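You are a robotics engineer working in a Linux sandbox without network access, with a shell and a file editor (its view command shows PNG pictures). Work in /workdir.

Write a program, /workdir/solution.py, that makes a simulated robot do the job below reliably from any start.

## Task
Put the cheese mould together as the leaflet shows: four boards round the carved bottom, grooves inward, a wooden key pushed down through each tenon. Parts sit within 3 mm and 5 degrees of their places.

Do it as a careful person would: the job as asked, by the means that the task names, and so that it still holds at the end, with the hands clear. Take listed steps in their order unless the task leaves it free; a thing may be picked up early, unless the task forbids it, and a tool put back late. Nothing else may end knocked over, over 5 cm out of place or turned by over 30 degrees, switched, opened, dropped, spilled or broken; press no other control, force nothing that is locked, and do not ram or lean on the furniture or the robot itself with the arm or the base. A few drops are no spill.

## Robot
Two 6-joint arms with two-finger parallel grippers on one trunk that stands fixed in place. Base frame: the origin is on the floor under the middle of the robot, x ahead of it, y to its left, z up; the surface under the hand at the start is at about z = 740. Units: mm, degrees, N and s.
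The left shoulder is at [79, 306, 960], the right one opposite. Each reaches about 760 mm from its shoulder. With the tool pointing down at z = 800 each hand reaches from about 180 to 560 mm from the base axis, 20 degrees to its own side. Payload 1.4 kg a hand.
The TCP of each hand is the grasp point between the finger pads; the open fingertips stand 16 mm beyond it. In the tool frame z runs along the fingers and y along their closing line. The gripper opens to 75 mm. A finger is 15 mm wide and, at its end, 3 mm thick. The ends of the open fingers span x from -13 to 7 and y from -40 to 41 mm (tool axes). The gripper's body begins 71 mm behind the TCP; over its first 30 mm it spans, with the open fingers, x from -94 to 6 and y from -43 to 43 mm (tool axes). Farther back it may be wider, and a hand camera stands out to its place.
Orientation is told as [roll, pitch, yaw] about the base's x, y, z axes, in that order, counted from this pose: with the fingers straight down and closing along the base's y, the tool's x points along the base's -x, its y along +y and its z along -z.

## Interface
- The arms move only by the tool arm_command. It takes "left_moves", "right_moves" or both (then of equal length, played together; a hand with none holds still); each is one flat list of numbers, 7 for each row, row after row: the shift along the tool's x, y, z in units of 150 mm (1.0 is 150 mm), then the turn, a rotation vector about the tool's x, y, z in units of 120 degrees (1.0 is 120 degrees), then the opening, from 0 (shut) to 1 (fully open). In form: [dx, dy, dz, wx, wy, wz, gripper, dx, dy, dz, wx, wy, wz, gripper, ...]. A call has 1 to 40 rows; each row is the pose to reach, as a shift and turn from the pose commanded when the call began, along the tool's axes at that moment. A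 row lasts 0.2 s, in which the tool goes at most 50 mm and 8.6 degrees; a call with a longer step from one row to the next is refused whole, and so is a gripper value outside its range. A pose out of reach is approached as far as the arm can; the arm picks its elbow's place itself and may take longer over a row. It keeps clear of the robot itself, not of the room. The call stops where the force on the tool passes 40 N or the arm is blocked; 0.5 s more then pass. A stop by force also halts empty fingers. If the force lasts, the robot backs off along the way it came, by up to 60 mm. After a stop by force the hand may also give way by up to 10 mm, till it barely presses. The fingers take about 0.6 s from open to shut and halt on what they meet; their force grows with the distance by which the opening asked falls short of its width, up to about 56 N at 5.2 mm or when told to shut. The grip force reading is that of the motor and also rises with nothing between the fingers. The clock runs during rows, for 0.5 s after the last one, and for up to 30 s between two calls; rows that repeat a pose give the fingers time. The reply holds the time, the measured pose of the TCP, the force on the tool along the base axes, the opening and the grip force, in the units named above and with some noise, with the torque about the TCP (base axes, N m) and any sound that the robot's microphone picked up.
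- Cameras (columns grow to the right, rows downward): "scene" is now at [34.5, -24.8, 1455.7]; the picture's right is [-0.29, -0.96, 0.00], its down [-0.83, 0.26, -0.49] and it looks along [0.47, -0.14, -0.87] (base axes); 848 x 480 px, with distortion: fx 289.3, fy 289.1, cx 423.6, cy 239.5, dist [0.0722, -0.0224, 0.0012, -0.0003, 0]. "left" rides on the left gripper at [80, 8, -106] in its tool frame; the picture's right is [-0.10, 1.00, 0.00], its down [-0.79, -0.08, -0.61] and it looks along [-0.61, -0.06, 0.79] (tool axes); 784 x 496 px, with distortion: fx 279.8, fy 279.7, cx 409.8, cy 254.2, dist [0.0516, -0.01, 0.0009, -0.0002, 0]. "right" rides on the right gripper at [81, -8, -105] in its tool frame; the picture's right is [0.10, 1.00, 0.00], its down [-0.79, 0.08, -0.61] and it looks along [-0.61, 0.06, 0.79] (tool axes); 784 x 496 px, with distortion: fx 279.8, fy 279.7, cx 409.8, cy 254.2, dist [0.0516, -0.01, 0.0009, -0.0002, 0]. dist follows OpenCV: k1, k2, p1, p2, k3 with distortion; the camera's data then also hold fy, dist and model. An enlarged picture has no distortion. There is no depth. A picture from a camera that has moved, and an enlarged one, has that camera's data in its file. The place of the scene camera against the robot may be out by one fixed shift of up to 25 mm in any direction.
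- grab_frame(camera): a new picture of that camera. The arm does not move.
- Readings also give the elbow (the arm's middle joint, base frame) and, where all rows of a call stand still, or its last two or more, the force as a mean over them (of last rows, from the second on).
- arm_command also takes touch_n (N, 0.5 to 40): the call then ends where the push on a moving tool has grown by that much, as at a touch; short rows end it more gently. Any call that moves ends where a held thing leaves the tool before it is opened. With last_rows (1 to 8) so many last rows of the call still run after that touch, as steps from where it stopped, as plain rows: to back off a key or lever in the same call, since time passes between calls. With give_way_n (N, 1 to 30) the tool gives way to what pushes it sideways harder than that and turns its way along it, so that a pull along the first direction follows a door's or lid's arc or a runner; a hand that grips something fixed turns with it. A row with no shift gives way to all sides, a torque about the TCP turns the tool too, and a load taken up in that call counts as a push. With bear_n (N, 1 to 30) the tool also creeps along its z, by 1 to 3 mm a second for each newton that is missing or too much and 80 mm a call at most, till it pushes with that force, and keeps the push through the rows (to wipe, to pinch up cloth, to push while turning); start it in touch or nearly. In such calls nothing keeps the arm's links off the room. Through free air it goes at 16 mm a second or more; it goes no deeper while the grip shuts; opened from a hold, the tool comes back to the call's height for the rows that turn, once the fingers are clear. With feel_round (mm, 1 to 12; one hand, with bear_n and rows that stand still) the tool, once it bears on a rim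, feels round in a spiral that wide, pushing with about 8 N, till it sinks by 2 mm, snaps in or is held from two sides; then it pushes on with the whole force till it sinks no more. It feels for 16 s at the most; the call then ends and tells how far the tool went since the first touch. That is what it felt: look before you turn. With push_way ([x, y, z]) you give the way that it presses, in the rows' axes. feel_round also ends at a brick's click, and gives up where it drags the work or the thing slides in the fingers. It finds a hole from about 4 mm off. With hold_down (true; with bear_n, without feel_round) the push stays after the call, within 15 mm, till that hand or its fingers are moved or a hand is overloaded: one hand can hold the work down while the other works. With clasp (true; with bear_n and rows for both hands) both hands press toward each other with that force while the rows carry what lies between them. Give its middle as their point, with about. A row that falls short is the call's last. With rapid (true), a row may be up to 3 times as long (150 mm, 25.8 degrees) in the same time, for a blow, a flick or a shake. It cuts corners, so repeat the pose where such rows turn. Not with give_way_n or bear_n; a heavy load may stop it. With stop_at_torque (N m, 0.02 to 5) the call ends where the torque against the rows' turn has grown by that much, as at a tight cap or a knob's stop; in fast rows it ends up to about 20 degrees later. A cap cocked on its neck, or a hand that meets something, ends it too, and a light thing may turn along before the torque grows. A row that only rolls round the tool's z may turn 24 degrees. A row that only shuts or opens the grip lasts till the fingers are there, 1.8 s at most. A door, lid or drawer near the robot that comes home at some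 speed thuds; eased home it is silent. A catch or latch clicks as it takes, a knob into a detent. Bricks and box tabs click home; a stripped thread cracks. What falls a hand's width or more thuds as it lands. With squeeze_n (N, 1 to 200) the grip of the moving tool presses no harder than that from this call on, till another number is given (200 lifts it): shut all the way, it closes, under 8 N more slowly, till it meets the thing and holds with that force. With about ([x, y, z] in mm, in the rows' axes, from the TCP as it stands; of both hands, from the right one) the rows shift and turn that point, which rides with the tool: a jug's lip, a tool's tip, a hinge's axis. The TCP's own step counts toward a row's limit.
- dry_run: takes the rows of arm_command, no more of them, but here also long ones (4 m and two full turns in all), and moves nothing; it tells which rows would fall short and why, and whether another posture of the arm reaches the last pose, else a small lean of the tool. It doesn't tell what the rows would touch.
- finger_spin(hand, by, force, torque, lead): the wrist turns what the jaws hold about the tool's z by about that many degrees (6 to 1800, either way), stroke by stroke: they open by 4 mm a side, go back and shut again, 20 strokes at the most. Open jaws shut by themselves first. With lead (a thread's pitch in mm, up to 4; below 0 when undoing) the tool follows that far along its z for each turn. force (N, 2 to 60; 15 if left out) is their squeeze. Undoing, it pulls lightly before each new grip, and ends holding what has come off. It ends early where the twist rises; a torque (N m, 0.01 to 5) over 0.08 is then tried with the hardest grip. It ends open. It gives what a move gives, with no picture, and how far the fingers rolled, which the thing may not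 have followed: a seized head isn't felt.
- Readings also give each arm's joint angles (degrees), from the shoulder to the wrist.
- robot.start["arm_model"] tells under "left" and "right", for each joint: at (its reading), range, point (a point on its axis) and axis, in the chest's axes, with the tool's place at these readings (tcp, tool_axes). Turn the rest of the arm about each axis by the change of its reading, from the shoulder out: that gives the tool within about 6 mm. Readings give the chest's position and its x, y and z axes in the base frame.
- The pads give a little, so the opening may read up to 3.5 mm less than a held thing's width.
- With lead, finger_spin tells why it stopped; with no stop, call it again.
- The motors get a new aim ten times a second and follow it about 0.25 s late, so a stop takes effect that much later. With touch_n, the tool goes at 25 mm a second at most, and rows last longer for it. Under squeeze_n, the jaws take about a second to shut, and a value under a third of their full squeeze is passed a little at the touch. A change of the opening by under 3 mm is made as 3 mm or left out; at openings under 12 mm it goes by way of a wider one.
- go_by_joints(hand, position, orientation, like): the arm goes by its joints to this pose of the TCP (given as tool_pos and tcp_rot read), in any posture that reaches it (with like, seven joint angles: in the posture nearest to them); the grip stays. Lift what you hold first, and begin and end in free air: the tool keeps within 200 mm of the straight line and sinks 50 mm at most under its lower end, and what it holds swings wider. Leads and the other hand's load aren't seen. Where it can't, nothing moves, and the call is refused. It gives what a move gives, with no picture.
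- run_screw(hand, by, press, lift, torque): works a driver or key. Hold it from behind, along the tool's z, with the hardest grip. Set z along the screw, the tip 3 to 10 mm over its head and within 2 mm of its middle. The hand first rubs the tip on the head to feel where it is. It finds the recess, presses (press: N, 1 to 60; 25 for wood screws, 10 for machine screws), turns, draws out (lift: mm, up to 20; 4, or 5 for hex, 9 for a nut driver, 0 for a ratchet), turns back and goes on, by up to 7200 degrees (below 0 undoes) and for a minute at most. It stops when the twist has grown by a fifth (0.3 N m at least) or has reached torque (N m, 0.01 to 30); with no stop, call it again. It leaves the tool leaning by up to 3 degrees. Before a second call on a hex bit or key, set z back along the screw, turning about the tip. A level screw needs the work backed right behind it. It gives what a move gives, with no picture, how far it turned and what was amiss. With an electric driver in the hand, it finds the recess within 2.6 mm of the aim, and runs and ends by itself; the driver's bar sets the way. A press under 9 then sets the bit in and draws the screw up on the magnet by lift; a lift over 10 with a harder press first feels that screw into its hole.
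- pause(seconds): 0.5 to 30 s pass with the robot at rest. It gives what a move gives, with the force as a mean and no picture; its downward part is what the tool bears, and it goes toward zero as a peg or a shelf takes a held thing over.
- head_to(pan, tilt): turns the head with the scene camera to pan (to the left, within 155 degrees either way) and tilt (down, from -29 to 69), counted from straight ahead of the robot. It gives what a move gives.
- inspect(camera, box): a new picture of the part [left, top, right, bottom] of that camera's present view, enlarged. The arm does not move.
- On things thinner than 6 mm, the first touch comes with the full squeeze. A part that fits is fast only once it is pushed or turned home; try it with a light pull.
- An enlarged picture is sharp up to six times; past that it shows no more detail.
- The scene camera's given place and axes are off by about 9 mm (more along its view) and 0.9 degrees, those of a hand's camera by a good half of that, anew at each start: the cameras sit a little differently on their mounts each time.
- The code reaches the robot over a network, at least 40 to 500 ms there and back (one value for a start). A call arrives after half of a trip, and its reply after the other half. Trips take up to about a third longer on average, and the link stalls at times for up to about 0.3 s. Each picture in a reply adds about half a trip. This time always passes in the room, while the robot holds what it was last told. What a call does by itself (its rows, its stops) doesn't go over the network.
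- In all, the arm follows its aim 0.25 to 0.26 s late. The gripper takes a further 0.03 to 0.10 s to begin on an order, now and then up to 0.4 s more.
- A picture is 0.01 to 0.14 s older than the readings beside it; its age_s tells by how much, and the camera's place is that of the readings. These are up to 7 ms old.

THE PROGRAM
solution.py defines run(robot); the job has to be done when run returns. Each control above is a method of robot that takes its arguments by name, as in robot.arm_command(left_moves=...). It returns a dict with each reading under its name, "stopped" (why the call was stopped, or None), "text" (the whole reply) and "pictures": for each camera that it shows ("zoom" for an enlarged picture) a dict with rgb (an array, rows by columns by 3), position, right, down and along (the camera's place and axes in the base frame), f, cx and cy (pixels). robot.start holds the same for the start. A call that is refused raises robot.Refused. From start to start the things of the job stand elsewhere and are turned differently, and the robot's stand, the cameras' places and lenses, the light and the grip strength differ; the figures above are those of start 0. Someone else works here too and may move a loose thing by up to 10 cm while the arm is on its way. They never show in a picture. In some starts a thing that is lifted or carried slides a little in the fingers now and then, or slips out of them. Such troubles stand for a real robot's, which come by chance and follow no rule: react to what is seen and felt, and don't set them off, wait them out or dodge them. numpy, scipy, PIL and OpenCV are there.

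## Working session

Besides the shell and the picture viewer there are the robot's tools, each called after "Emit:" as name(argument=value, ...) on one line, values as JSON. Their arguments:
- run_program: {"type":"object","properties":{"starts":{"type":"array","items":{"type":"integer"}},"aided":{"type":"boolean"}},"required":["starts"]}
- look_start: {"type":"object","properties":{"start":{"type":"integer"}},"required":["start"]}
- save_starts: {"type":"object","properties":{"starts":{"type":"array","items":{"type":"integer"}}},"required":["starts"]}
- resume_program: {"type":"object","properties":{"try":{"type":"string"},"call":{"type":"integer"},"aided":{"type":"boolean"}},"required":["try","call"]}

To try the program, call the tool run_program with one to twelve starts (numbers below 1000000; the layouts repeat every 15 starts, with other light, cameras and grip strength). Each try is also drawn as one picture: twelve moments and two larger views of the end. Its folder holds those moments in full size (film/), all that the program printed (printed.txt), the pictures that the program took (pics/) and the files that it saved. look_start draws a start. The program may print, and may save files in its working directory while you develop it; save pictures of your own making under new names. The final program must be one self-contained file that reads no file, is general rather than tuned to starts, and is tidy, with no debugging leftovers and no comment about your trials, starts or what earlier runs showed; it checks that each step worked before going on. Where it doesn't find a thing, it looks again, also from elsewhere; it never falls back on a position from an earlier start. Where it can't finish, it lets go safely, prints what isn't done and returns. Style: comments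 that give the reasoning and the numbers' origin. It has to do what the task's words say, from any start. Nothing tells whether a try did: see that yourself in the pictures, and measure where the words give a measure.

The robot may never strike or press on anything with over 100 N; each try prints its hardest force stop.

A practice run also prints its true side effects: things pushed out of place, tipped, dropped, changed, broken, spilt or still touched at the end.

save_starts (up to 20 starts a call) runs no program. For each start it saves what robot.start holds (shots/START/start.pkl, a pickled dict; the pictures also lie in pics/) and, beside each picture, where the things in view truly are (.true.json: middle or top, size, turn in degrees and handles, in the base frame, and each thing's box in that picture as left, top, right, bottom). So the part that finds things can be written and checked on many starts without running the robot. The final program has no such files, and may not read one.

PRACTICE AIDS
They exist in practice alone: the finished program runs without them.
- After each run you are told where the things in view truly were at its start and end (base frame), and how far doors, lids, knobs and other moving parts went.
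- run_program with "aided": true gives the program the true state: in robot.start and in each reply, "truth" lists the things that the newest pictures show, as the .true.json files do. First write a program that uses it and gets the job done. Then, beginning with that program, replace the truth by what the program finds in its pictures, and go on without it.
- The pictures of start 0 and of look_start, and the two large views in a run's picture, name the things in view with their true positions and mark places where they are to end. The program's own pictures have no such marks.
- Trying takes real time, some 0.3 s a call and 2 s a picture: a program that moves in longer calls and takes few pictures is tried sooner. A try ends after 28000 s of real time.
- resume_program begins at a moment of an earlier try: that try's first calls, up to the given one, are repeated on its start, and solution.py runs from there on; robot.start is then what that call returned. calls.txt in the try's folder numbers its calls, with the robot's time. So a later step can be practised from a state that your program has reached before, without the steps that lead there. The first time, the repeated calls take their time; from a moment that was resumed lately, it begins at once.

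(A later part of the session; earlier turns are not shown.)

```bash
cd /workdir; ls; ls src dev tools; wc -l src/*.py; ls -d */ | head -50
```

```text
dev
pics
runs
shots
solution.py
src
start0
tools
dev:
a_lag.py
a_lag2.py
ba0.pkl
ba1.pkl
ck.py
draw.py
exp_common.py
exp_lag.py
exp_survey.py
hooks.py
lib.py
measure.py
plot.py
replay.py
sil.py
t_agree.py
t_agree2.py
t_find.py
t_fit.py
t_plan.py
t_stray.py
t_trunk.py

src:
10_geometry.py
20_shapes.py
30_world.py
40_seeing.py
50_rig.py
55_mould.py
60_finding.py
70_planning.py
80_handling.py
85_seating.py
90_run.py

tools:
build.py
dev.sh
sheet.py
steps.sh
  141 src/10_geometry.py
  163 src/20_shapes.py
  184 src/30_world.py
  264 src/40_seeing.py
  151 src/50_rig.py
   75 src/55_mould.py
  101 src/60_finding.py
  301 src/70_planning.py
  158 src/80_handling.py
  188 src/85_seating.py
  149 src/90_run.py
 1875 total
dev/
pics/
runs/
shots/
src/
start0/
tools/
```

```bash
cd /workdir; cat src/10_geometry.py src/20_shapes.py src/30_world.py
```

```text
import contextlib
import itertools
from dataclasses import dataclass, replace

import cv2
import numpy as np
from scipy.ndimage import gaussian_filter1d
from scipy.spatial import ConvexHull
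from scipy.spatial.transform import Rotation

# Lengths are in mm and angles in degrees; twists (shift, rotation vector) are in mm and radians.
TABLE = 740.0
HANDS = ("left", "right")
SIDE = {"left": 1, "right": -1}
OTHER = {"left": "right", "right": "left"}


class Trouble(Exception):
    """A step did not go as planned; the table has to be looked over again."""


# ---------------------------------------------------------------- rigid motions

def shift(x=0.0, y=0.0, z=0.0):
    """A translation. As with turn(), arrays give a stack of 4 x 4 matrices."""
    x, y, z = np.broadcast_arrays(x, y, z)
    pose = np.tile(np.eye(4), x.shape + (1, 1))
    pose[..., :3, 3] = np.stack([x, y, z], -1)
    return pose


def turn(axis, degrees):
    angle = np.radians(degrees)
    i, j = {"x": (1, 2), "y": (2, 0), "z": (0, 1)}[axis]
    pose = np.tile(np.eye(4), np.shape(angle) + (1, 1))
    pose[..., i, i] = pose[..., j, j] = np.cos(angle)
    pose[..., j, i], pose[..., i, j] = np.sin(angle), -np.sin(angle)
    return pose


def on_table(x, y, yaw):
    return shift(x, y, TABLE) @ turn("z", yaw)


def inv(pose):
    back = np.array(pose)
    back[..., :3, :3] = np.swapaxes(pose[..., :3, :3], -1, -2)
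    back[..., :3, 3:] = -back[..., :3, :3] @ pose[..., :3, 3:]
    return back


def carry(pose, points):
    """Points (n x 3) moved by a pose or by each of a stack of poses."""
    return np.asarray(points, float) @ np.swapaxes(pose[..., :3, :3], -1, -2) + pose[..., None, :3, 3]


def from_twist(twist):
    pose = shift(*twist[:3])
    pose[:3, :3] = Rotation.from_rotvec(twist[3:]).as_matrix()
    return pose


def to_twist(pose):
    return np.r_[pose[:3, 3], Rotation.from_matrix(pose[:3, :3]).as_rotvec()]


def adjoint(pose):
    """Maps a twist in the pose's own axes to one about the base origin."""
    matrix = np.zeros((6, 6))
    matrix[:3, :3] = matrix[3:, 3:] = pose[:3, :3]
    matrix[:3, 3:] = np.cross(pose[:3, 3], pose[:3, :3].T).T
    return matrix


def apart(a, b):
    """Distance and angle between two poses."""
    twist = to_twist(inv(a) @ b)
    return np.linalg.norm(twist[:3]), np.degrees(np.linalg.norm(twist[3:]))


def yaw_of(pose):
    return np.degrees(np.arctan2(pose[..., 1, 0], pose[..., 0, 0]))


def wrap(angle, period=360.0):
    return (angle + period / 2) % period - period / 2


DOWN = turn("y", 180)  # the tool's axes with the fingers straight down, closing along y


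# ---------------------------------------------------------------- the arms
# Link sizes and joint ranges as robot.start["arm_model"] gives them. The joints are: swing,
# shoulder, elbow, wrist pitch (these three about parallel axes), wrist lean, roll.

SHOULDER_OUT, UPPER_ARM, FOREARM, WRIST_LINK = 20.0, 264.0, (-60.0, 245.0), 74.0
WRIST_TO_TCP = (44.0, 0.0, 166.3)
ELBOW_STRAIGHT = np.degrees(np.arctan2(-FOREARM[0], FOREARM[1]))
JOINT_LOW = np.array([-148, -88, ELBOW_STRAIGHT, -88, -88, -118])
JOINT_HIGH = np.array([148, 118, 175, 88, 88, 118])
JOINT_AXES = "zyyyxz"
LINKS = [shift(SHOULDER_OUT), shift(z=UPPER_ARM), shift(FOREARM[0], 0, FOREARM[1]),
         shift(z=WRIST_LINK), shift(), shift(*WRIST_TO_TCP)]


def arm_base(hand):
    return np.array([60.0, 300.0 * SIDE[hand], 960.0])


def forward(hand, angles):
    """The frames of the six joints, then the tool's."""
    pose, frames = shift(*arm_base(hand)), []
    for axis, angle, link in zip(JOINT_AXES, angles, LINKS):
        frames.append(pose @ turn(axis, angle))
        pose = frames[-1] @ link
    return frames + [pose]


def inverse(hand, pose):
    """Joint angles, elbow up, for a pose or a stack of them. Too far gives a straight elbow."""
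    wrist = pose[..., :3, 3] - pose[..., :3, :3] @ WRIST_TO_TCP - arm_base(hand)
    swing = np.degrees(np.arctan2(wrist[..., 1], wrist[..., 0]))
    axes = turn("z", -swing) @ pose
    pitch = np.arctan2(axes[..., 0, 2], axes[..., 2, 2]) % (2 * np.pi)
    lean = -np.arcsin(np.clip(axes[..., 1, 2], -1, 1))
    roll = np.arctan2(axes[..., 1, 0], axes[..., 1, 1])
    out = np.hypot(wrist[..., 0], wrist[..., 1]) - SHOULDER_OUT - WRIST_LINK * np.sin(pitch)
    up = wrist[..., 2] - WRIST_LINK * np.cos(pitch)
    fore = np.hypot(*FOREARM)
    bend = np.arccos(np.clip((out ** 2 + up ** 2 - UPPER_ARM ** 2 - fore ** 2) / (2 * UPPER_ARM * fore), -1, 1))
    shoulder = np.arctan2(out, up) - np.arctan2(fore * np.sin(bend), UPPER_ARM + fore * np.cos(bend))
    elbow = bend + np.radians(ELBOW_STRAIGHT)
    rest = np.degrees(np.stack([shoulder, elbow, pitch - shoulder - elbow, lean, roll], -1))
    return np.concatenate([swing[..., None], rest], -1)


def leeway(hand, pose, errors):
    """Degrees left to the nearest joint limit. The last 20 degrees of the elbow gain only
    8 mm of reach, so they count as spent."""
    angles = inverse(hand, pose) - errors
    return np.minimum(angles - JOINT_LOW - [0, 0, 20, 0, 0, 0], JOINT_HIGH - angles).min(-1)


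# ---------------------------------------------------------------- shapes
# The outer sizes are the parts' own; the joints' sizes were measured in enlarged pictures, to
# about 0.2 mm. A board's frame: x along it, groove towards +y, z up from the edge it stands on.
# A key's frame: x across its broad face, z up from its tip.

BOARD_END, BOARD_FACE, BOARD_TOP = 98.0, 9.0, 64.0
SHOULDER = 58.0                      # half the length of a tenon board without its tenons
SEAT = SHOULDER + BOARD_FACE         # from the mould's middle to any board's middle
TENON_Z, MORTISE_Z = (31.1, 50.9), (30.0, 51.9)
MORTISE_X = (57.25, 76.9)
KEY_HOLE_X, KEY_HOLE_Y = (76.8, 85.4), 4.65
GROOVE_Z, GROOVE_DEPTH = (10.6, 23.0), 4.5
PLATE_EDGE, PLATE_Z = 62.0, (12.3, 22.0)
KEY_NECK, KEY_TOP, KEY_FACE = 28.0, 62.0, 3.5
HOLDER_SIZE, HOLDER_HOLE, KEY_IN_HOLDER = (55.0, 18.0, 29.5), 30.0, 2.0
BOARD_STAR, PLATE_STAR = (2.0, 10.6, 19.4, 3.3), (5.3, 25.8, 46.6, 7.9)
STAR_Z = 31.4

# Colours: the table, the bottom and mortise boards, the tenon boards, holders, keys, the robot, anything.
GREEN, PINE, RED, OCHRE, DARK, GREY, ANY = range(7)


def box(x, y, z):
    return np.array(list(itertools.product(x, y, z)), float)


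def both(half):
    return -half, half


def rectangle(u, v):
    return [(u[0], v[0]), (u[1], v[0]), (u[1], v[1]), (u[0], v[1])]


def ring(corners):
    return list(zip(corners, corners[1:] + corners[:1]))


def prism(a, b):
    return ring(a) + ring(b) + list(zip(a, b))


def petals(inner, waist, outer, half_width):
    """The eight lozenges of a carved star."""
    lozenge = [(inner, 0, 0), (waist, half_width, 0), (outer, 0, 0), (waist, -half_width, 0)]
    return carry(turn("z", np.arange(0, 360, 45)), lozenge)[..., :2]


class Shape:
    """Edges to match in pictures, and convex solids that hide things and must not be run into."""

    def __init__(self, colour, solids, edges=(), marks=()):
        self.colour, self.solids = colour, solids
        self.edges = np.array([*edges, *marks], float).reshape(-1, 2, 3)
        self.is_mark = np.arange(len(self.edges)) >= len(edges)  # carvings and the rims of holes
        self.corners = np.vstack(solids)
        self.boxes = np.array([(np.min(solid, 0), np.max(solid, 0)) for solid in solids], float)
        hulls = [np.unique(ConvexHull(solid).equations.round(5), axis=0) for solid in solids]
        most = max(map(len, hulls))
        self.planes = np.array([hull[np.arange(most) % len(hull)] for hull in hulls])
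        self.middle = (self.corners.min(0) + self.corners.max(0)) / 2
        self.radius = np.linalg.norm(self.corners - self.middle, axis=1).max()

    def holds(self, points, margin=0.0):
        return np.any(np.all((points >= self.boxes[:, :1] - margin) & (points <= self.boxes[:, 1:] + margin), 2), 0)

    def cast(self, eye, rays):
        """For rays from the eye, in the shape's axes: how far along each it is hit, and on which face."""
        depth, face = np.full(len(rays), np.inf), np.zeros(len(rays), int)
        offset = self.middle - eye
        miss = offset @ offset - (rays @ offset) ** 2 / np.einsum("ij,ij->i", rays, rays)
        near = np.flatnonzero(miss < self.radius ** 2)
        for planes in self.planes:
            slope = rays[near] @ planes[:, :3].T + 1e-12
            crossing = -(planes[:, :3] @ eye + planes[:, 3]) / slope
            entries = np.where(slope < 0, crossing, -np.inf)
            entry, leave = entries.max(1), np.where(slope > 0, crossing, np.inf).min(1)
            hit = (entry < leave) & (entry > 0) & (entry < depth[near] - 1e-6)
            depth[near[hit]] = entry[hit]
            # Faces that lie in one plane get one number.
            face[near[hit]] = np.round(planes @ (701, 307, 101, 10))[entries[hit].argmax(1)]
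        return depth, face


def grooved(half_length):
    floor = BOARD_FACE - GROOVE_DEPTH
    profile = [(-BOARD_FACE, 0), (BOARD_FACE, 0), (BOARD_FACE, GROOVE_Z[0]), (floor, GROOVE_Z[0]),
               (floor, GROOVE_Z[1]), (BOARD_FACE, GROOVE_Z[1]), (BOARD_FACE, BOARD_TOP), (-BOARD_FACE, BOARD_TOP)]
    edges = prism(*[[(x, y, z) for y, z in profile] for x in both(half_length)])
    marks = [edge for petal in petals(*BOARD_STAR) for edge in ring([(u, -BOARD_FACE, STAR_Z + v) for u, v in petal])]
    solids = [box(both(half_length), both(BOARD_FACE), (0, GROOVE_Z[0])),
              box(both(half_length), (-BOARD_FACE, floor), GROOVE_Z),
              box(both(half_length), both(BOARD_FACE), (GROOVE_Z[1], BOARD_TOP))]
    return solids, edges, marks


def tenon_board():
    solids, edges, marks = grooved(SHOULDER)
    low, high = TENON_Z
    for end in (1, -1):
        # The tenon is as thick as the board; only the top and underside of its tip are chamfered.
        root, bevel, tip = [[(end * x, y, z) for y, z in rectangle(both(BOARD_FACE), (low + cut, high - cut))]
                            for x, cut in ((SHOULDER, 0), (BOARD_END - 3.2, 0), (BOARD_END, 2.7))]
        edges += [ring(root)[0], ring(root)[2]] + ring(tip) + list(zip(root, bevel)) + list(zip(bevel, tip))
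        marks += ring([(end * x, y, high) for x, y in rectangle(KEY_HOLE_X, both(KEY_HOLE_Y))])
        solids.append(np.array(root + bevel + tip))
    return Shape(RED, solids, edges, marks)


def mortise_board():
    solids, edges, marks = grooved(BOARD_END)
    for end, y in itertools.product((1, -1), both(BOARD_FACE)):
        marks += ring([(end * x, y, z) for x, z in rectangle(MORTISE_X, MORTISE_Z)])
    return Shape(PINE, solids, edges, marks)


def carved_bottom():
    square = rectangle(both(PLATE_EDGE), both(PLATE_EDGE))
    edges = prism(*[[(x, y, z) for x, y in square] for z in PLATE_Z])
    marks = [edge for petal in petals(*PLATE_STAR) for edge in ring([(x, y, PLATE_Z[1]) for x, y in petal])]
    return Shape(PINE, [box(both(PLATE_EDGE), both(PLATE_EDGE), PLATE_Z)], edges, marks)


def wooden_key():
    half = [(2.0, 0), (4.0, 6.0), (4.0, KEY_NECK), (8.7, KEY_NECK), (12.0, KEY_TOP)]
    outline = half + [(-x, z) for x, z in half[::-1]]
    solids = [np.array([(sign * x, y, z) for x, z in piece for sign in (1, -1) for y in both(KEY_FACE)])
              for piece in (half[:3], half[3:])]
    return Shape(DARK, solids, prism(*[[(x, y, z) for x, z in outline] for y in both(KEY_FACE)]))


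def key_holder():
    x, y, z = HOLDER_SIZE
    edges = prism(*[[(u, v, w) for u, v in rectangle(both(x), both(y))] for w in (0, z)])
    return Shape(OCHRE, [box(both(x), both(y), (0, z))], edges)


def finger(sign):
    """One finger in tool axes, with its pad at y = 0; its outline was fitted to the hand cameras'
    pictures at several openings."""
    tip, heel, back = (7.2, 0, 14.2), (-4.8, -0.5, 11.6), (-38.5, 1.4, -26.5)
    nail, knee, cheek = (8.0, 2.65, 14.8), (8.0, 7.6, -13.0), (8.1, 20.8, -44.8)
    end = np.array([tip, heel, nail, knee, (-4.8, 2.65, 11.6), (7.2, 0, -13), (-26.5, 0, -13), (-26.5, 7.6, -13)])
    root = np.vstack([box((-26.5, 8), (0, 7.6), (-13,)), box((-72, 9), (0, 28), (-64,))])
    edges = np.array([(tip, heel), (heel, back), (tip, nail), (nail, knee), (knee, cheek)])
    return Shape(GREY, [end * (1, sign, 1), root * (1, sign, 1)], edges * (1, sign, 1))


SHAPES = {"bottom": carved_bottom(), "tenon": tenon_board(), "mortise": mortise_board(),
          "key": wooden_key(), "holder": key_holder()}
FINGERS = {sign: finger(sign) for sign in (1, -1)}
# The rest of the robot is only roughed out, on the large side: the fingers as other cameras see
# them, the gripper's body, the wrist, the hand camera with its stalk, and the two long links in
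# their joints' frames.
ROUGH_FINGERS = {sign: Shape(ANY, [(solid[:, None] + box(both(3), both(1), both(3))).reshape(-1, 3) for solid in shape.solids])
                 for sign, shape in FINGERS.items()}
PALM = Shape(ANY, [box((-98, 12), both(52), (-115, -60)), box((-85, -3), both(41), (-280, -115))])
CAMERA_MOUNT = Shape(ANY, [box((62, 106), both(28), (-136, -92)), box((-10, 80), both(20), (-160, -105))])
ARM_LINKS = {1: Shape(ANY, [box(both(42), both(42), (0, 300))]),
             2: Shape(ANY, [box((-105, 10), both(45), (-40, 290))])}
TRUNK = Shape(ANY, [box((-200, 165), both(435), (600, 865))])


# ---------------------------------------------------------------- what is where
# The joints leave under a millimetre of play, while the hands are read to some degrees only. So
# the parts' poses and the errors of arms and cameras are all estimated together, in one Kalman
# filter that every picture feeds.

KINDS = ("bottom", "tenon", "tenon", "mortise", "mortise", "holder", "holder", "key", "key", "key", "key")


def spread(mm, degrees):
    """Standard deviations of a twist; either argument is one number or one for each axis."""
    return np.r_[np.broadcast_to(mm, 3), np.radians(np.broadcast_to(degrees, 3))]


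def flat_spread(pose, mm, degrees):
    """The spread, in a resting part's own axes, of its sliding on the table."""
    level = abs(pose[2, :3]) < 0.6
    return spread(mm * level, degrees * ~level)


def in_fingers(part, mm):
    """The spread of a held part's sliding on the pads, on which it lies flat; a degree goes with a mm."""
    return spread((mm, 0.03, mm), (0.05, mm, 0.05))


def read_pose(reply, hand):
    pose = shift(*reply[hand + "_tool_pos"])
    pose[:3, :3] = Rotation.from_euler("xyz", reply[hand + "_tcp_rot"], degrees=True).as_matrix()
    return pose @ DOWN


def camera_pose(data):
    pose = shift(*data["position"])
    pose[:3, :3] = Rotation.from_matrix(np.column_stack([data["right"], data["down"], data["along"]])).as_matrix()
    return pose


class Part:
    def __init__(self, kind, slot):
        self.kind, self.shape, self.slot = kind, SHAPES[kind], slot
        self.anchor = None  # its pose in the base frame, or in that of the hand that holds it; None if lost
        self.hand = None
        self.star = 0.0     # evidence that a board's star, and so its groove, is on the side believed


class World:
    # The arms' errors are those that the robot's description gives (2 to 6 degrees at the hand),
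    # shared among the joints' zeros and their sag; what neither explains came to 1 mm and 0.3 degrees.
    PLAY = spread(1.0, 0.3)
    ARM_ERRORS = {"zeros": np.radians([1.5] * 6), "sag": np.radians([0.6] * 3), "play": PLAY,
                  "mount": spread((4, 4, 7), 0.5)}

    def __init__(self, start):
        errors = {"scene": spread(16, 0.9)}
        errors.update({(hand, name): size for hand in HANDS for name, size in self.ARM_ERRORS.items()})
        errors.update({number: np.zeros(6) for number in range(len(KINDS))})
        ends = np.cumsum([len(size) for size in errors.values()])
        self.slots = {name: slice(end - len(size), end) for (name, size), end in zip(errors.items(), ends)}
        self.state = np.zeros(ends[-1])
        self.cov = np.diag(np.concatenate(list(errors.values())) ** 2)
        self.parts = [Part(kind, self.slots[number]) for number, kind in enumerate(KINDS)]
        self.read = {hand: read_pose(start, hand) for hand in HANDS}
        self.width = {hand: start[hand + "_width"] for hand in HANDS}
        self.mount = {hand: inv(self.read[hand]) @ camera_pose(start["pictures"][hand]) for hand in HANDS}
        self.head = camera_pose(start["pictures"]["scene"])
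        self.table_tint = {}

    def known(self, *kinds):
        return [part for part in self.parts if part.anchor is not None and (not kinds or part.kind in kinds)]

    def held(self, hand):
        return next((part for part in self.known() if part.hand == hand), None)

    # Each of the next three gives a pose and its twist per unit of the state.

    def hand(self, hand):
        angles = inverse(hand, self.read[hand])
        levers = self.levers(hand, angles)
        frames = forward(hand, angles + self.joint_errors(hand, levers))
        jacobian = np.zeros((6, len(self.state)))
        joints = np.column_stack([adjoint(frame)[:, 3 + "xyz".index(axis)] for frame, axis in zip(frames, JOINT_AXES)])
        jacobian[:, self.slots[hand, "zeros"]] = joints
        jacobian[:, self.slots[hand, "sag"]] = joints[:, 1:4] * levers
        # At full stretch the model's arm falls a little short of the reading; the rest is kept.
        rest = inv(forward(hand, angles)[-1]) @ self.read[hand]
        return self.offset(frames[-1] @ rest, jacobian, self.slots[hand, "play"])

    def camera(self, camera):
        if camera == "scene":
            return self.offset(self.head, np.zeros((6, len(self.state))), self.slots["scene"])
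        pose, jacobian = self.hand(camera)
        return self.offset(pose @ self.mount[camera], jacobian, self.slots[camera, "mount"])

    def part(self, part):
        pose, jacobian = self.hand(part.hand) if part.hand else (np.eye(4), np.zeros((6, len(self.state))))
        return self.offset(pose @ part.anchor, jacobian, part.slot)

    def offset(self, pose, jacobian, slot):
        pose = pose @ from_twist(self.state[slot])
        jacobian[:, slot] = adjoint(pose)
        return pose, jacobian

    def pose(self, thing):
        """The best estimate for a part or, given its name, a hand."""
        return (self.hand(thing) if thing in HANDS else self.part(thing))[0]

    @staticmethod
    def levers(hand, angles):
        """How far the hand's weight hangs out from the three pitching joints, in units of 300 mm."""
        frames = forward(hand, angles)
        outward = frames[0][:3, 0]
        return np.array([(frames[-1][:3, 3] - frame[:3, 3]) @ outward for frame in frames[1:4]]) / 300

    def joint_errors(self, hand, levers):
        sag = np.r_[0, self.state[self.slots[hand, "sag"]] * levers, 0, 0]
        return np.degrees(self.state[self.slots[hand, "zeros"]] + sag)

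    def to_reading(self, hand, pose):
        """What the hand will read when it truly is at this pose."""
        pose = pose @ inv(from_twist(self.state[self.slots[hand, "play"]]))
        angles = inverse(hand, pose)
        rest = inv(forward(hand, angles)[-1]) @ pose
        return forward(hand, angles - self.joint_errors(hand, self.levers(hand, angles)))[-1] @ rest

    def note_reading(self, hand, reading):
        """The farther an arm has moved, the less of its play is still known."""
        distance, angle = apart(self.read[hand], reading)
        self.read[hand] = reading
        if distance > 0.4 or angle > 0.25:
            slot, kept = self.slots[hand, "play"], 0.9 * np.exp(-distance / 60 - angle / 15)
            self.state[slot] *= kept
            self.cov[slot] *= kept
            self.cov[:, slot] *= kept
            self.cov[slot, slot] += np.diag(self.PLAY ** 2) * (1 - kept ** 2)

    def loosen(self, part, size):
        self.cov[part.slot, part.slot] += np.diag(size ** 2)

    def put(self, part, pose, size, hand=None):
        """Takes a part to be at a pose (in the hand's frame if one holds it), forgetting all else."""
        part.anchor, part.hand = pose, hand
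        self.cov[part.slot] = self.cov[:, part.slot] = 0
        self.loosen(part, size)

    def put_by(self, part, pose, size, jacobian):
        """Takes a part to be at a pose that is known relative to something else, whose errors it shares."""
        link = np.eye(len(self.state))
        link[part.slot] = adjoint(inv(pose)) @ jacobian * (size > 0)[:, None]
        part.anchor, part.hand = pose, None
        self.cov = link @ self.cov @ link.T
        self.loosen(part, size)

    def turn_round(self, part):
        signs = np.ones(len(self.state))
        signs[part.slot] = -1, -1, 1, -1, -1, 1
        part.anchor, part.star = part.anchor @ turn("z", 180), -part.star
        self.cov *= np.outer(signs, signs)

    def fold(self):
        """Moves the parts' corrections out of the state, so that they stay small."""
        for part in self.known():
            part.anchor = part.anchor @ from_twist(self.state[part.slot])
        self.state[self.parts[0].slot.start:] = 0

    def save(self):
        return self.state.copy(), self.cov.copy(), [(part.anchor, part.hand, part.star) for part in self.parts]

    def restore(self, saved):
        self.state, self.cov = saved[0].copy(), saved[1].copy()
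        for part, fields in zip(self.parts, saved[2]):
            part.anchor, part.hand, part.star = fields

    def bodies(self, camera):
        """All that a camera may see, as shapes with their poses: the parts first, then the robot."""
        bodies = [(part.shape, self.pose(part)) for part in self.known()]
        for hand in sorted(HANDS, key=lambda name: name != camera):
            tool = self.pose(hand)
            fingers = FINGERS if hand == camera else ROUGH_FINGERS
            bodies += [(fingers[sign], tool @ shift(y=sign * self.width[hand] / 2)) for sign in (1, -1)] + [(PALM, tool)]
            if hand != camera:
                frames = forward(hand, inverse(hand, tool))
                bodies += [(CAMERA_MOUNT, tool)] + [(shape, frames[joint]) for joint, shape in ARM_LINKS.items()]
        return bodies + [(TRUNK, np.eye(4))]
```

```bash
cd /workdir; cat src/40_seeing.py src/50_rig.py
```

```text
# ---------------------------------------------------------------- matching edges
# A tint is (log R/G, log G/B, log brightness), taken relative to the table's in the same picture,
# which cancels the light and the camera's cast. Means and spreads are from the parts' pictures.

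TINT = np.array([(0, 0, -0.2), (0.35, 0.17, 0.2), (0.61, 0.2, -0.3), (0.45, 0.32, 0), (0.45, 0.04, -0.8),
                 (0.11, -0.2, -0.5), (0.3, 0, 0)])
TINT_SPREAD = np.array([(0.055, 0.085, 0.8), (0.1, 0.13, 0.6), (0.11, 0.13, 0.6), (0.09, 0.12, 0.6), (0.1, 0.13, 0.45),
                        (0.06, 0.1, 0.5), (2, 2, 3)])
BACK = 720.0        # behind this x stand the leaflet, the can and the bowl
FITS, STRAYED = 0.65, 0.42  # most parts agree by 0.9 if they are where they are believed, and by 0.3 if not
EDGE_ERROR = 0.2    # how far a whole edge of a shape may be from the real one


def tint(rgb):
    red, green, blue = np.moveaxis(np.log(rgb + 6.0), -1, 0)  # the offset keeps grain from colouring the dark
    return np.stack([red - green, green - blue, (red + green + blue) / 3], -1)


def unlikeness(tints, colours):
    """Squared distance in spreads. Shade reddens every colour, and deep shade leaves little of any."""
    light = tints[..., 2:]
    slack = TINT_SPREAD[colours] + 0.4 * np.maximum(-light - 0.6, 0)
    return np.sum(((tints + light * (0.12, 0.12, 0) - TINT[colours]) / slack) ** 2, -1)


class Picture:
    """An enlarged picture, which is free of distortion."""

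    def __init__(self, camera, data):
        self.camera, self.given = camera, camera_pose(data)
        self.rgb = np.asarray(data["rgb"], np.float32)
        self.size = np.array(self.rgb.shape[1::-1])
        self.focal, self.centre = data["f"], np.array([data["cx"], data["cy"]])

    def project(self, eye, points):
        local = (points - eye[:3, 3]) @ eye[:3, :3]
        return local[..., :2] / np.maximum(local[..., 2:], 1e-3) * self.focal + self.centre, local[..., 2]

    def rays(self, eye, pixels):
        return np.c_[(pixels - self.centre) / self.focal, np.ones(len(pixels))] @ eye[:3, :3].T

    def inside(self, pixels, margin=0):
        return np.all((pixels >= margin) & (pixels <= self.size - 1 - margin), -1)

    def sample(self, pixels, image=None):
        return cv2.remap(self.rgb if image is None else image, pixels.astype(np.float32), None, cv2.INTER_LINEAR,
                         borderMode=cv2.BORDER_REPLICATE)


def trace(bodies, eye, rays):
    """What each ray meets first: depth, the body's number (-1 for none), face and colour."""
    depth = np.where(rays[:, 2] < -0.05, (TABLE - 0.5 - eye[2, 3]) / np.minimum(rays[:, 2], -0.05), 1e4)
    ground = eye[:3, 3] + rays * depth[:, None]
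    colour = np.where((ground[:, 0] > 120) & (ground[:, 0] < BACK) & (abs(ground[:, 1]) < 700), GREEN, ANY)
    body, face = np.full(len(rays), -1), np.zeros(len(rays), int)
    for number, (shape, pose) in enumerate(bodies):
        hits, faces = shape.cast((eye[:3, 3] - pose[:3, 3]) @ pose[:3, :3], rays @ pose[:3, :3])
        nearer = hits < depth
        depth[nearer], body[nearer], face[nearer], colour[nearer] = hits[nearer], number, faces[nearer], shape.colour
    return depth, body, face, colour


def table_tint(world, picture):
    """The table's tint where the picture should show it; else as this camera last saw it."""
    eye = world.camera(picture.camera)[0]
    grid = np.stack(np.meshgrid(*[np.linspace(5, size - 5, 24) for size in picture.size]), -1).reshape(-1, 2)
    tints = tint(picture.sample(grid[None])[0])
    bare = trace(world.bodies(picture.camera), eye, picture.rays(eye, grid))[3] == GREEN
    bare &= tints[:, 0] < np.percentile(tints[:, 0], 5) + 0.15  # nothing else is as green
    if bare.sum() > 40 or picture.camera not in world.table_tint:
        world.table_tint[picture.camera] = np.median(tints[bare if bare.any() else slice(None)], 0)
    return world.table_tint[picture.camera]


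class Outline:
    """Points on the edges that the picture should show if all were as believed."""

    def __init__(self, world, picture, parts, fingers):
        bodies, known = world.bodies(picture.camera), world.known()
        eye, eye_jacobian = world.camera(picture.camera)
        self.jacobians = {known.index(part): world.part(part)[1] - eye_jacobian for part in parts}
        if fingers:
            self.jacobians.update({len(known) + n: world.hand(picture.camera)[1] - eye_jacobian for n in (0, 1)})
        ends = np.vstack([carry(bodies[n][1], bodies[n][0].edges.reshape(-1, 3)) for n in self.jacobians]).reshape(-1, 2, 3)
        owner = np.concatenate([np.full(len(bodies[n][0].edges), n) for n in self.jacobians])
        is_mark = np.concatenate([bodies[n][0].is_mark for n in self.jacobians])

        tips, depths = picture.project(eye, ends)
        length = np.linalg.norm(tips[:, 1] - tips[:, 0], axis=1)
        count = np.where((length > 5) & (depths.min(1) > 15), np.clip(np.round(length / 10), 1, 60), 0).astype(int)
        edge = np.repeat(np.arange(len(ends)), count)
        share = (np.arange(len(edge)) - (np.cumsum(count) - count)[edge] + 0.5) / count[edge]
        points = ends[edge, 0] + share[:, None] * (ends[edge, 1] - ends[edge, 0])
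        pixels, depth = picture.project(eye, points)
        keep = picture.inside(pixels, 6)
        keep[keep] = trace(bodies, eye, picture.rays(eye, pixels[keep]))[0] > depth[keep] - 0.4
        edge, points, pixels, depth = edge[keep], points[keep], pixels[keep], depth[keep]
        tangent = (tips[edge, 1] - tips[edge, 0]) / length[edge, None]
        normal = tangent[:, ::-1] * (1, -1)

        # An edge is usable where it parts two faces. One that another edge blurs into counts for
        # less, and only if it parts two colours.
        beside = pixels + np.array([-3, -0.7, 0.7, 3])[:, None, None] * normal
        _, body, face, colour = [a.reshape(4, -1) for a in trace(bodies, eye, picture.rays(eye, beside.reshape(-1, 2)))]
        label, own = body * 100000 + face, body[1:3] == owner[edge]
        crisp = (label[0] == label[1]) & (label[2] == label[3])
        keep = crisp | (colour[0] == colour[1]) & (colour[1] != colour[2]) & (colour[2] == colour[3])
        keep &= np.where(is_mark[edge], own.all(0), own.any(0) & (label[1] != label[2]))

        edge = edge[keep]
        self.owner, self.is_mark, self.colours = owner[edge], is_mark[edge], colour[1:3, keep].T
        self.points, self.pixels, self.normal, self.tangent = points[keep], pixels[keep], normal[keep], tangent[keep]
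        self.plain = (self.colours[:, 0] != self.colours[:, 1]) & (self.colours != ANY).all(1)
        self.central = picture.inside(self.pixels, 20)  # else the real edge may be just out of the picture
        self.scale = picture.focal / depth[keep]  # pixels to the mm
        self.error = np.hypot(EDGE_ERROR * self.scale, np.where(crisp[keep], 0, 1.0))
        self.sharers = np.bincount(edge, minlength=1)[edge]
        sideways = np.sum(self.normal * (self.pixels - picture.centre), 1) / picture.focal
        self.pull = np.c_[self.normal, -sideways] @ eye[:3, :3].T * self.scale[:, None]
        per_twist = np.c_[self.pull, np.cross(self.points, self.pull)]
        self.found = np.zeros(len(edge), bool)
        self.rows = np.zeros((len(edge), len(world.state)))  # pixels along the normal per unit of the state
        for number, jacobian in self.jacobians.items():
            self.rows[self.owner == number] = per_twist[self.owner == number] @ jacobian

    def doubt(self, cov):
        return np.sqrt(np.maximum(np.sum(self.rows @ cov * self.rows, 1), 0))

    def search(self, picture, table, reach):
        """The likeliest few edges across each point: their offsets in pixels, and how well they suit."""
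        steps = np.arange(-int(reach.max()) - 5, int(reach.max()) + 6)
        across = self.pixels[:, None] + steps[:, None] * self.normal[:, None]
        profile = np.mean([picture.sample(across + along * self.tangent[:, None]) for along in (-2, -1, 0, 1, 2)], 0)
        slope = np.linalg.norm(gaussian_filter1d(profile, 1.0, axis=1, order=1), axis=2)
        before, here, after = slope[:, 3:-5], slope[:, 4:-4], slope[:, 5:-3]
        peak = (here > before) & (here >= after) & picture.inside(across[:, 4:-4], 2) & (abs(steps[4:-4]) <= reach[:, None])
        point, step = np.nonzero(peak & (here > 1.5))
        before, here, after = before[point, step], here[point, step], after[point, step]
        offset = steps[step + 4] + 0.5 * (after - before) / (2 * here - before - after)
        sides = np.stack([profile[point, step + 1] + profile[point, step + 2],
                          profile[point, step + 6] + profile[point, step + 7]], 1) / 2
        misfit = unlikeness(tint(sides) - table, self.colours[point]).sum(1) / np.where(self.is_mark[point], 4, 1)
        contrast = here / (sides.mean((1, 2)) + 30)
        suits = contrast ** 2 / (contrast ** 2 + 0.04 ** 2) / (1 + (misfit / 10) ** 3)
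        offsets, merits = np.zeros((2, *peak.shape))
        offsets[point, step], merits[point, step] = offset, suits
        best = np.argsort(-merits, 1)[:, :5]
        self.offsets, self.merits = np.take_along_axis(offsets, best, 1), np.take_along_axis(merits, best, 1)

    def match(self, moved, doubt):
        """Shares each point among its edges by nearness: mean offset, its variance, and the chance of a match."""
        weights = self.merits * np.exp(-0.5 * ((self.offsets - moved[:, None]) / doubt[:, None]) ** 2)
        total = weights.sum(1) + 1e-12
        mean = np.sum(weights * self.offsets, 1) / total
        return mean, np.sum(weights * (self.offsets - mean[:, None]) ** 2, 1) / total, total / (total + 0.15)


def absorb(world, picture, parts=None, within=40.0, fingers=False):
    """Corrects the world by one picture. The search starts as wide as the doubt is (at most
    `within` pixels) and narrows round by round. Returns the outline as finally matched."""
    parts = world.known() if parts is None else parts
    table, prior, cov = table_tint(world, picture), world.state.copy(), world.cov
    blur = within
    for _ in range(14):
        outline = Outline(world, picture, parts, fingers)
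        if not len(outline.rows):
            world.state = prior
            return outline
        floor = np.hypot(0.7, 1.5 * outline.error)
        doubt = np.minimum(outline.doubt(cov), within)
        blur = min(blur, np.percentile(doubt, 95))
        outline.search(picture, table, np.minimum(3 * np.hypot(doubt, floor) + blur + 2, 100))
        start = world.state.copy()
        for _ in range(3):
            moved = outline.rows @ (world.state - start)
            width = np.hypot(doubt, floor)
            offset, variance, chance = outline.match(moved, width)
            chance *= np.where(outline.plain, 1, 1 / (1 + (doubt / 3) ** 2))  # creases and carvings look alike
            # The points of one edge share its error, and while the search is wide, its mismatch too.
            shared = outline.error ** 2 + blur ** 2 + variance
            weighted = outline.rows.T * (chance / (0.5 ** 2 + shared * (1 + outline.sharers / 2)))
            information = weighted @ outline.rows
            cov = np.linalg.solve(np.eye(len(prior)) + world.cov @ information, world.cov)
            world.state = prior + cov @ (weighted @ offset + information @ (start - prior))
            doubt = np.minimum(np.hypot(outline.doubt(cov), np.minimum(blur, outline.doubt(world.cov))), within)
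            miss = (offset - outline.rows @ (world.state - start)) ** 2
            blur = np.clip(1.5 * np.sqrt(chance @ miss / (chance.sum() + 1e-9)), 0.8 * blur, 0.93 * blur)
        moved = outline.rows @ (world.state - start)
        if blur < 1.0 and np.percentile(abs(moved), 95) < 1.0:
            break
    outline.found = np.max(outline.merits * (abs(outline.offsets - moved[:, None]) < 1.5 * floor[:, None]), 1) > 0.1
    world.cov = (cov + cov.T) / 2
    world.fold()
    return outline


def agreement(world, outline, part):
    """The share of a part's edges that were found, or None if too little was in view. It is taken
    along the part and across it, as a board that has slid along itself still fits its long edges.
    Few edges leave it near 0.7."""
    own = (outline.owner == world.known().index(part)) & (outline.central | outline.found)
    if own.sum() < 12:
        return None
    telling = (outline.pull[own] / outline.scale[own, None] @ world.pose(part)[:3, :2]) ** 2
    return float(np.min((outline.found[own] @ telling + 2.8) / (telling.sum(0) + 4)))


def weigh_star(world, picture, part):
    """A board's outer face bears a star and its grooved face does not. Adds what the picture shows
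    of this to the evidence, and turns the believed board round if that is against it."""
    eye, pose = world.camera(picture.camera)[0], world.pose(part)
    seen_from = carry(inv(pose), [eye[:3, 3]])[0] - (0, 0, STAR_Z)
    distance, side = np.linalg.norm(seen_from), np.sign(seen_from[1])
    slant = (abs(seen_from[1]) - BOARD_FACE) / distance
    if slant < 0.22 or slant * picture.focal / distance < 0.35:  # a petal must be over 2 pixels wide
        return
    # The upper five petals lie clear of the groove; each is compared with the bare wood beside it.
    angles = np.radians(np.arange(0, 181, 45)[:, None] + (0, -22.5, 22.5)).ravel()
    radii = np.tile((BOARD_STAR[1], 17, 17), 5)
    points = carry(pose, np.c_[radii * np.cos(angles), np.full(15, side * BOARD_FACE), STAR_Z + radii * np.sin(angles)])
    pixels, depth = picture.project(eye, points)
    clear = picture.inside(pixels) & (trace(world.bodies(picture.camera), eye, picture.rays(eye, pixels))[0] > depth - 1)
    clear = clear.reshape(5, 3).all(1)
    if clear.sum() < 3:
        return
    green = np.log(picture.sample(pixels.reshape(5, 3, 2))[clear, :, 1] + 6)
    darker = np.median(green[:, 1:].mean(1) - green[:, 0])
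    part.star -= side * np.clip((darker - 0.26) / 0.1, -1, 1)
    if part.star < 0:
        world.turn_round(part)


def world_from(world, picture, parts=None, within=40.0):
    """Takes in a picture, and tells for each part how well it agrees."""
    outline = absorb(world, picture, parts, within)
    shares = {part: agreement(world, outline, part) for part in world.known()}
    for board in world.known("tenon", "mortise"):
        if (shares[board] or 0) > FITS and board.star < 3:
            weigh_star(world, picture, board)
    return shares


def strays_in(world, picture, parts):
    """Takes in a picture and returns those of the parts that are not where they were believed.
    One that agrees badly may have been nudged or have slid, so it is first sought round about."""
    before, shares = world.save(), world_from(world, picture)
    poor = [part for part in parts if shares[part] is not None and shares[part] < FITS]
    best = world.save()
    for mm in (2, 6):
        if all(shares[part] >= FITS for part in poor):
            break
        world.restore(before)
        for part in poor:
            world.loosen(part, in_fingers(part, mm) if part.hand else flat_spread(part.anchor, mm, 0.8 * mm))
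        again = {part: share or 0 for part, share in world_from(world, picture).items()}
        if sum(again[part] - shares[part] for part in poor) > 0.05:
            shares, best = again, world.save()
    strays = [part for part in poor if shares[part] < STRAYED]
    world.restore(before if strays else best)
    if strays and len(strays) < len(world.known()):
        world_from(world, picture, [part for part in world.known() if part not in strays])
    return strays


# ---------------------------------------------------------------- moving and looking

FULL_OPENING = 75.0
# Degrees by which friction lets each joint trail its aim, as measured in free air. The joints
# stick and slip, so a move also ends about half a millimetre off, by chance.
FRICTION = np.array([0.1, 0.42, 0.3, 0.18, 0.25, 0.25])


def tool(x, y, z, heading=0.0):
    """The tool's pose, fingers down. At heading 0 its camera is on the robot's side."""
    return shift(x, y, z) @ turn("z", heading) @ DOWN


def heading_of(pose):
    return np.degrees(np.arctan2(-pose[0, 1], pose[1, 1]))


def rest_pose(hand):
    """Out to the side, where the arm hides nothing on the table from the scene camera."""
    return tool(190, 540 * SIDE[hand], 965)


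def sweep(hand, start, goal, count):
    """Poses on the way from start to goal. The way goes round the shoulder and keeps the roll
    joint within its range; what is level in the hand at both ends stays level."""
    def polar(pose):
        x, y = pose[:2, 3] - arm_base(hand)[:2]
        swing, heading = np.degrees(np.arctan2(y, x)), heading_of(pose)
        tilt = to_twist(turn("z", -heading) @ pose @ DOWN)[3:]
        return np.r_[swing, np.hypot(x, y), pose[2, 3], wrap(heading - swing), tilt]

    way = np.linspace(polar(start), polar(goal), count + 1)[1:]
    poses = np.tile(np.eye(4), (count, 1, 1))
    poses[:, :3, :3] = Rotation.from_rotvec(way[:, 4:]).as_matrix()
    return (shift(*arm_base(hand)[:2]) @ turn("z", way[:, 0]) @ shift(way[:, 1], 0, way[:, 2])
            @ turn("z", way[:, 3]) @ poses @ DOWN)


def line(start, goal, step, turn_step=6.0):
    twist = to_twist(inv(start) @ goal)
    count = int(max(np.linalg.norm(twist[:3]) / step, np.degrees(np.linalg.norm(twist[3:])) / turn_step)) + 1
    return [start @ from_twist(twist * share) for share in np.arange(1, count + 1) / count]


class Rig:
    """The robot's controls, in terms of true poses."""

    def __init__(self, robot):
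        self.robot, self.world = robot, World(robot.start)
        self.lens = {camera: (data["f"], np.array([data["cx"], data["cy"]]), np.array(data["rgb"].shape[1::-1]))
                     for camera, data in robot.start["pictures"].items()}
        self.aim = dict(self.world.read)  # the poses last commanded, as readings
        self.trail = {hand: np.zeros(6) for hand in HANDS}  # how much of the friction each joint has taken up
        self.opening = dict.fromkeys(HANDS, FULL_OPENING)
        self.reply = robot.start
        self.calibrated = set()

    def note(self, reply):
        self.reply = reply
        for hand in HANDS:
            self.world.note_reading(hand, read_pose(reply, hand))
            self.world.width[hand] = reply[hand + "_width"]

    def play(self, hand, poses, **options):
        """Sends poses as rows, 20 to a call so that no call turns by half a turn."""
        for first in range(0, len(poses), 20):
            rows = [np.r_[to_twist(inv(self.aim[hand]) @ pose) / spread(150, 120), self.opening[hand] / FULL_OPENING]
                    for pose in poses[first:first + 20]]
            try:
                self.note(self.robot.arm_command(**{hand + "_moves": np.ravel(rows).tolist()}, **options))
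            except self.robot.Refused as refusal:
                raise Trouble(f"a move was refused: {refusal}") from None
            for pose in poses[first:first + 20]:
                turned = inverse(hand, pose) - inverse(hand, self.aim[hand])
                self.aim[hand], self.trail[hand] = pose, np.clip(self.trail[hand] + turned, -FRICTION, FRICTION)
            short = next((why for key, why in self.reply.items() if key.startswith(hand + " hand out of reach")), None)
            if self.reply["stopped"] or short:
                trouble = Trouble(f"the {hand} arm stopped: {self.reply['stopped'] or short}")
                self.regain(hand)
                raise trouble

    def regain(self, hand):
        """After a stop the pose last commanded is unknown, and rows count from it. A move by the
        joints sets it anew: to where the hand is, but clear of the joints' limits."""
        for spare in (4, 8, 16):
            angles = np.clip(inverse(hand, self.world.read[hand]), JOINT_LOW + spare + [0, 0, 8, 0, 0, 0], JOINT_HIGH - spare)
            self.aim[hand] = forward(hand, angles)[-1]
            self.aim[hand][2, 3] = max(self.aim[hand][2, 3], self.world.read[hand][2, 3] + spare / 2)
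            turns = Rotation.from_matrix((self.aim[hand] @ DOWN)[:3, :3]).as_euler("xyz", degrees=True)
            with contextlib.suppress(self.robot.Refused):
                return self.note(self.robot.go_by_joints(hand=hand, position=self.aim[hand][:3, 3].tolist(), orientation=turns.tolist(),
                                                         like=list(self.reply[hand + "_joint angles"])))
        self.aim[hand] = self.world.read[hand]

    def travel(self, hand, goal, opening=None):
        """A long move through free air, at 175 mm and 35 degrees a second at most."""
        self.opening[hand] = self.opening[hand] if opening is None else opening
        start, goal = self.aim[hand], self.world.to_reading(hand, goal)
        steps = [apart(*pair) for pair in itertools.pairwise([start, *sweep(hand, start, goal, 12)])]
        self.play(hand, sweep(hand, start, goal, int(12 * np.max(np.array(steps) / (35, 7))) + 1))

    def lag(self, hand):
        return inv(self.world.read[hand]) @ self.aim[hand]

    def move(self, hand, goal, step=25.0, **options):
        """A straight move. The arm's present lag is expected to stay, except in the joints that
        clearly turn back: those are given their friction the other way."""
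        aim = self.world.to_reading(hand, goal) @ self.lag(hand)
        angles, trail = inverse(hand, aim), self.trail[hand]
        turned = angles - inverse(hand, self.aim[hand])
        extra = np.clip(trail + 1.5 * (turned - np.clip(turned, -0.2, 0.2)), -FRICTION, FRICTION) - trail
        aim = forward(hand, angles + extra)[-1] @ inv(forward(hand, angles)[-1]) @ aim
        self.play(hand, line(self.aim[hand], aim, step), **options)

    def push(self, hand, offset, step=25.0, **options):
        """Shifts the aim along the base's axes, wherever the hand has got to."""
        self.play(hand, line(self.aim[hand], shift(*offset) @ self.aim[hand], step), **options)

    def grip(self, hand, opening, **options):
        self.opening[hand] = opening
        self.play(hand, [self.aim[hand]] * 2, **options)

    def take_picture(self, camera, points, margin=10.0):
        """An enlarged picture that holds these points, with a margin in mm."""
        focal, centre, size = self.lens[camera]
        local = carry(inv(self.world.camera(camera)[0]), points)
        depth = np.maximum(local[:, 2:], 30)
        pixels, pad = local[:, :2] / depth * focal + centre, margin * focal / depth
        low, high = np.clip((pixels - pad).min(0), 0, size), np.clip((pixels + pad).max(0), 0, size)
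        half = size / 2 * max(np.max((high - low) / size), 1 / 6)  # sharp up to six times
        middle = np.clip((low + high) / 2, half, size - half)
        reply = self.robot.inspect(camera=camera, box=np.r_[middle - half, middle + half].round().astype(int).tolist())
        picture = Picture(camera, reply["pictures"]["zoom"])
        # The camera's place comes with more decimals than the tool's pose does.
        if camera == "scene":
            self.world.head = picture.given
        else:
            self.world.note_reading(camera, picture.given @ inv(self.world.mount[camera]))
        return picture

    def look(self, camera, parts, points=None, margin=12.0):
        """Looks at parts (or at points among them) and returns those that are not where they were believed."""
        if points is None:
            points = np.vstack([carry(self.world.pose(part), part.shape.corners) for part in parts])
        return strays_in(self.world, self.take_picture(camera, points, margin), parts)

    def see(self, camera, parts, points=None, margin=12.0):
        for part in self.look(camera, parts, points, margin):
            raise Trouble(f"a {part.kind} is not where it was")
```

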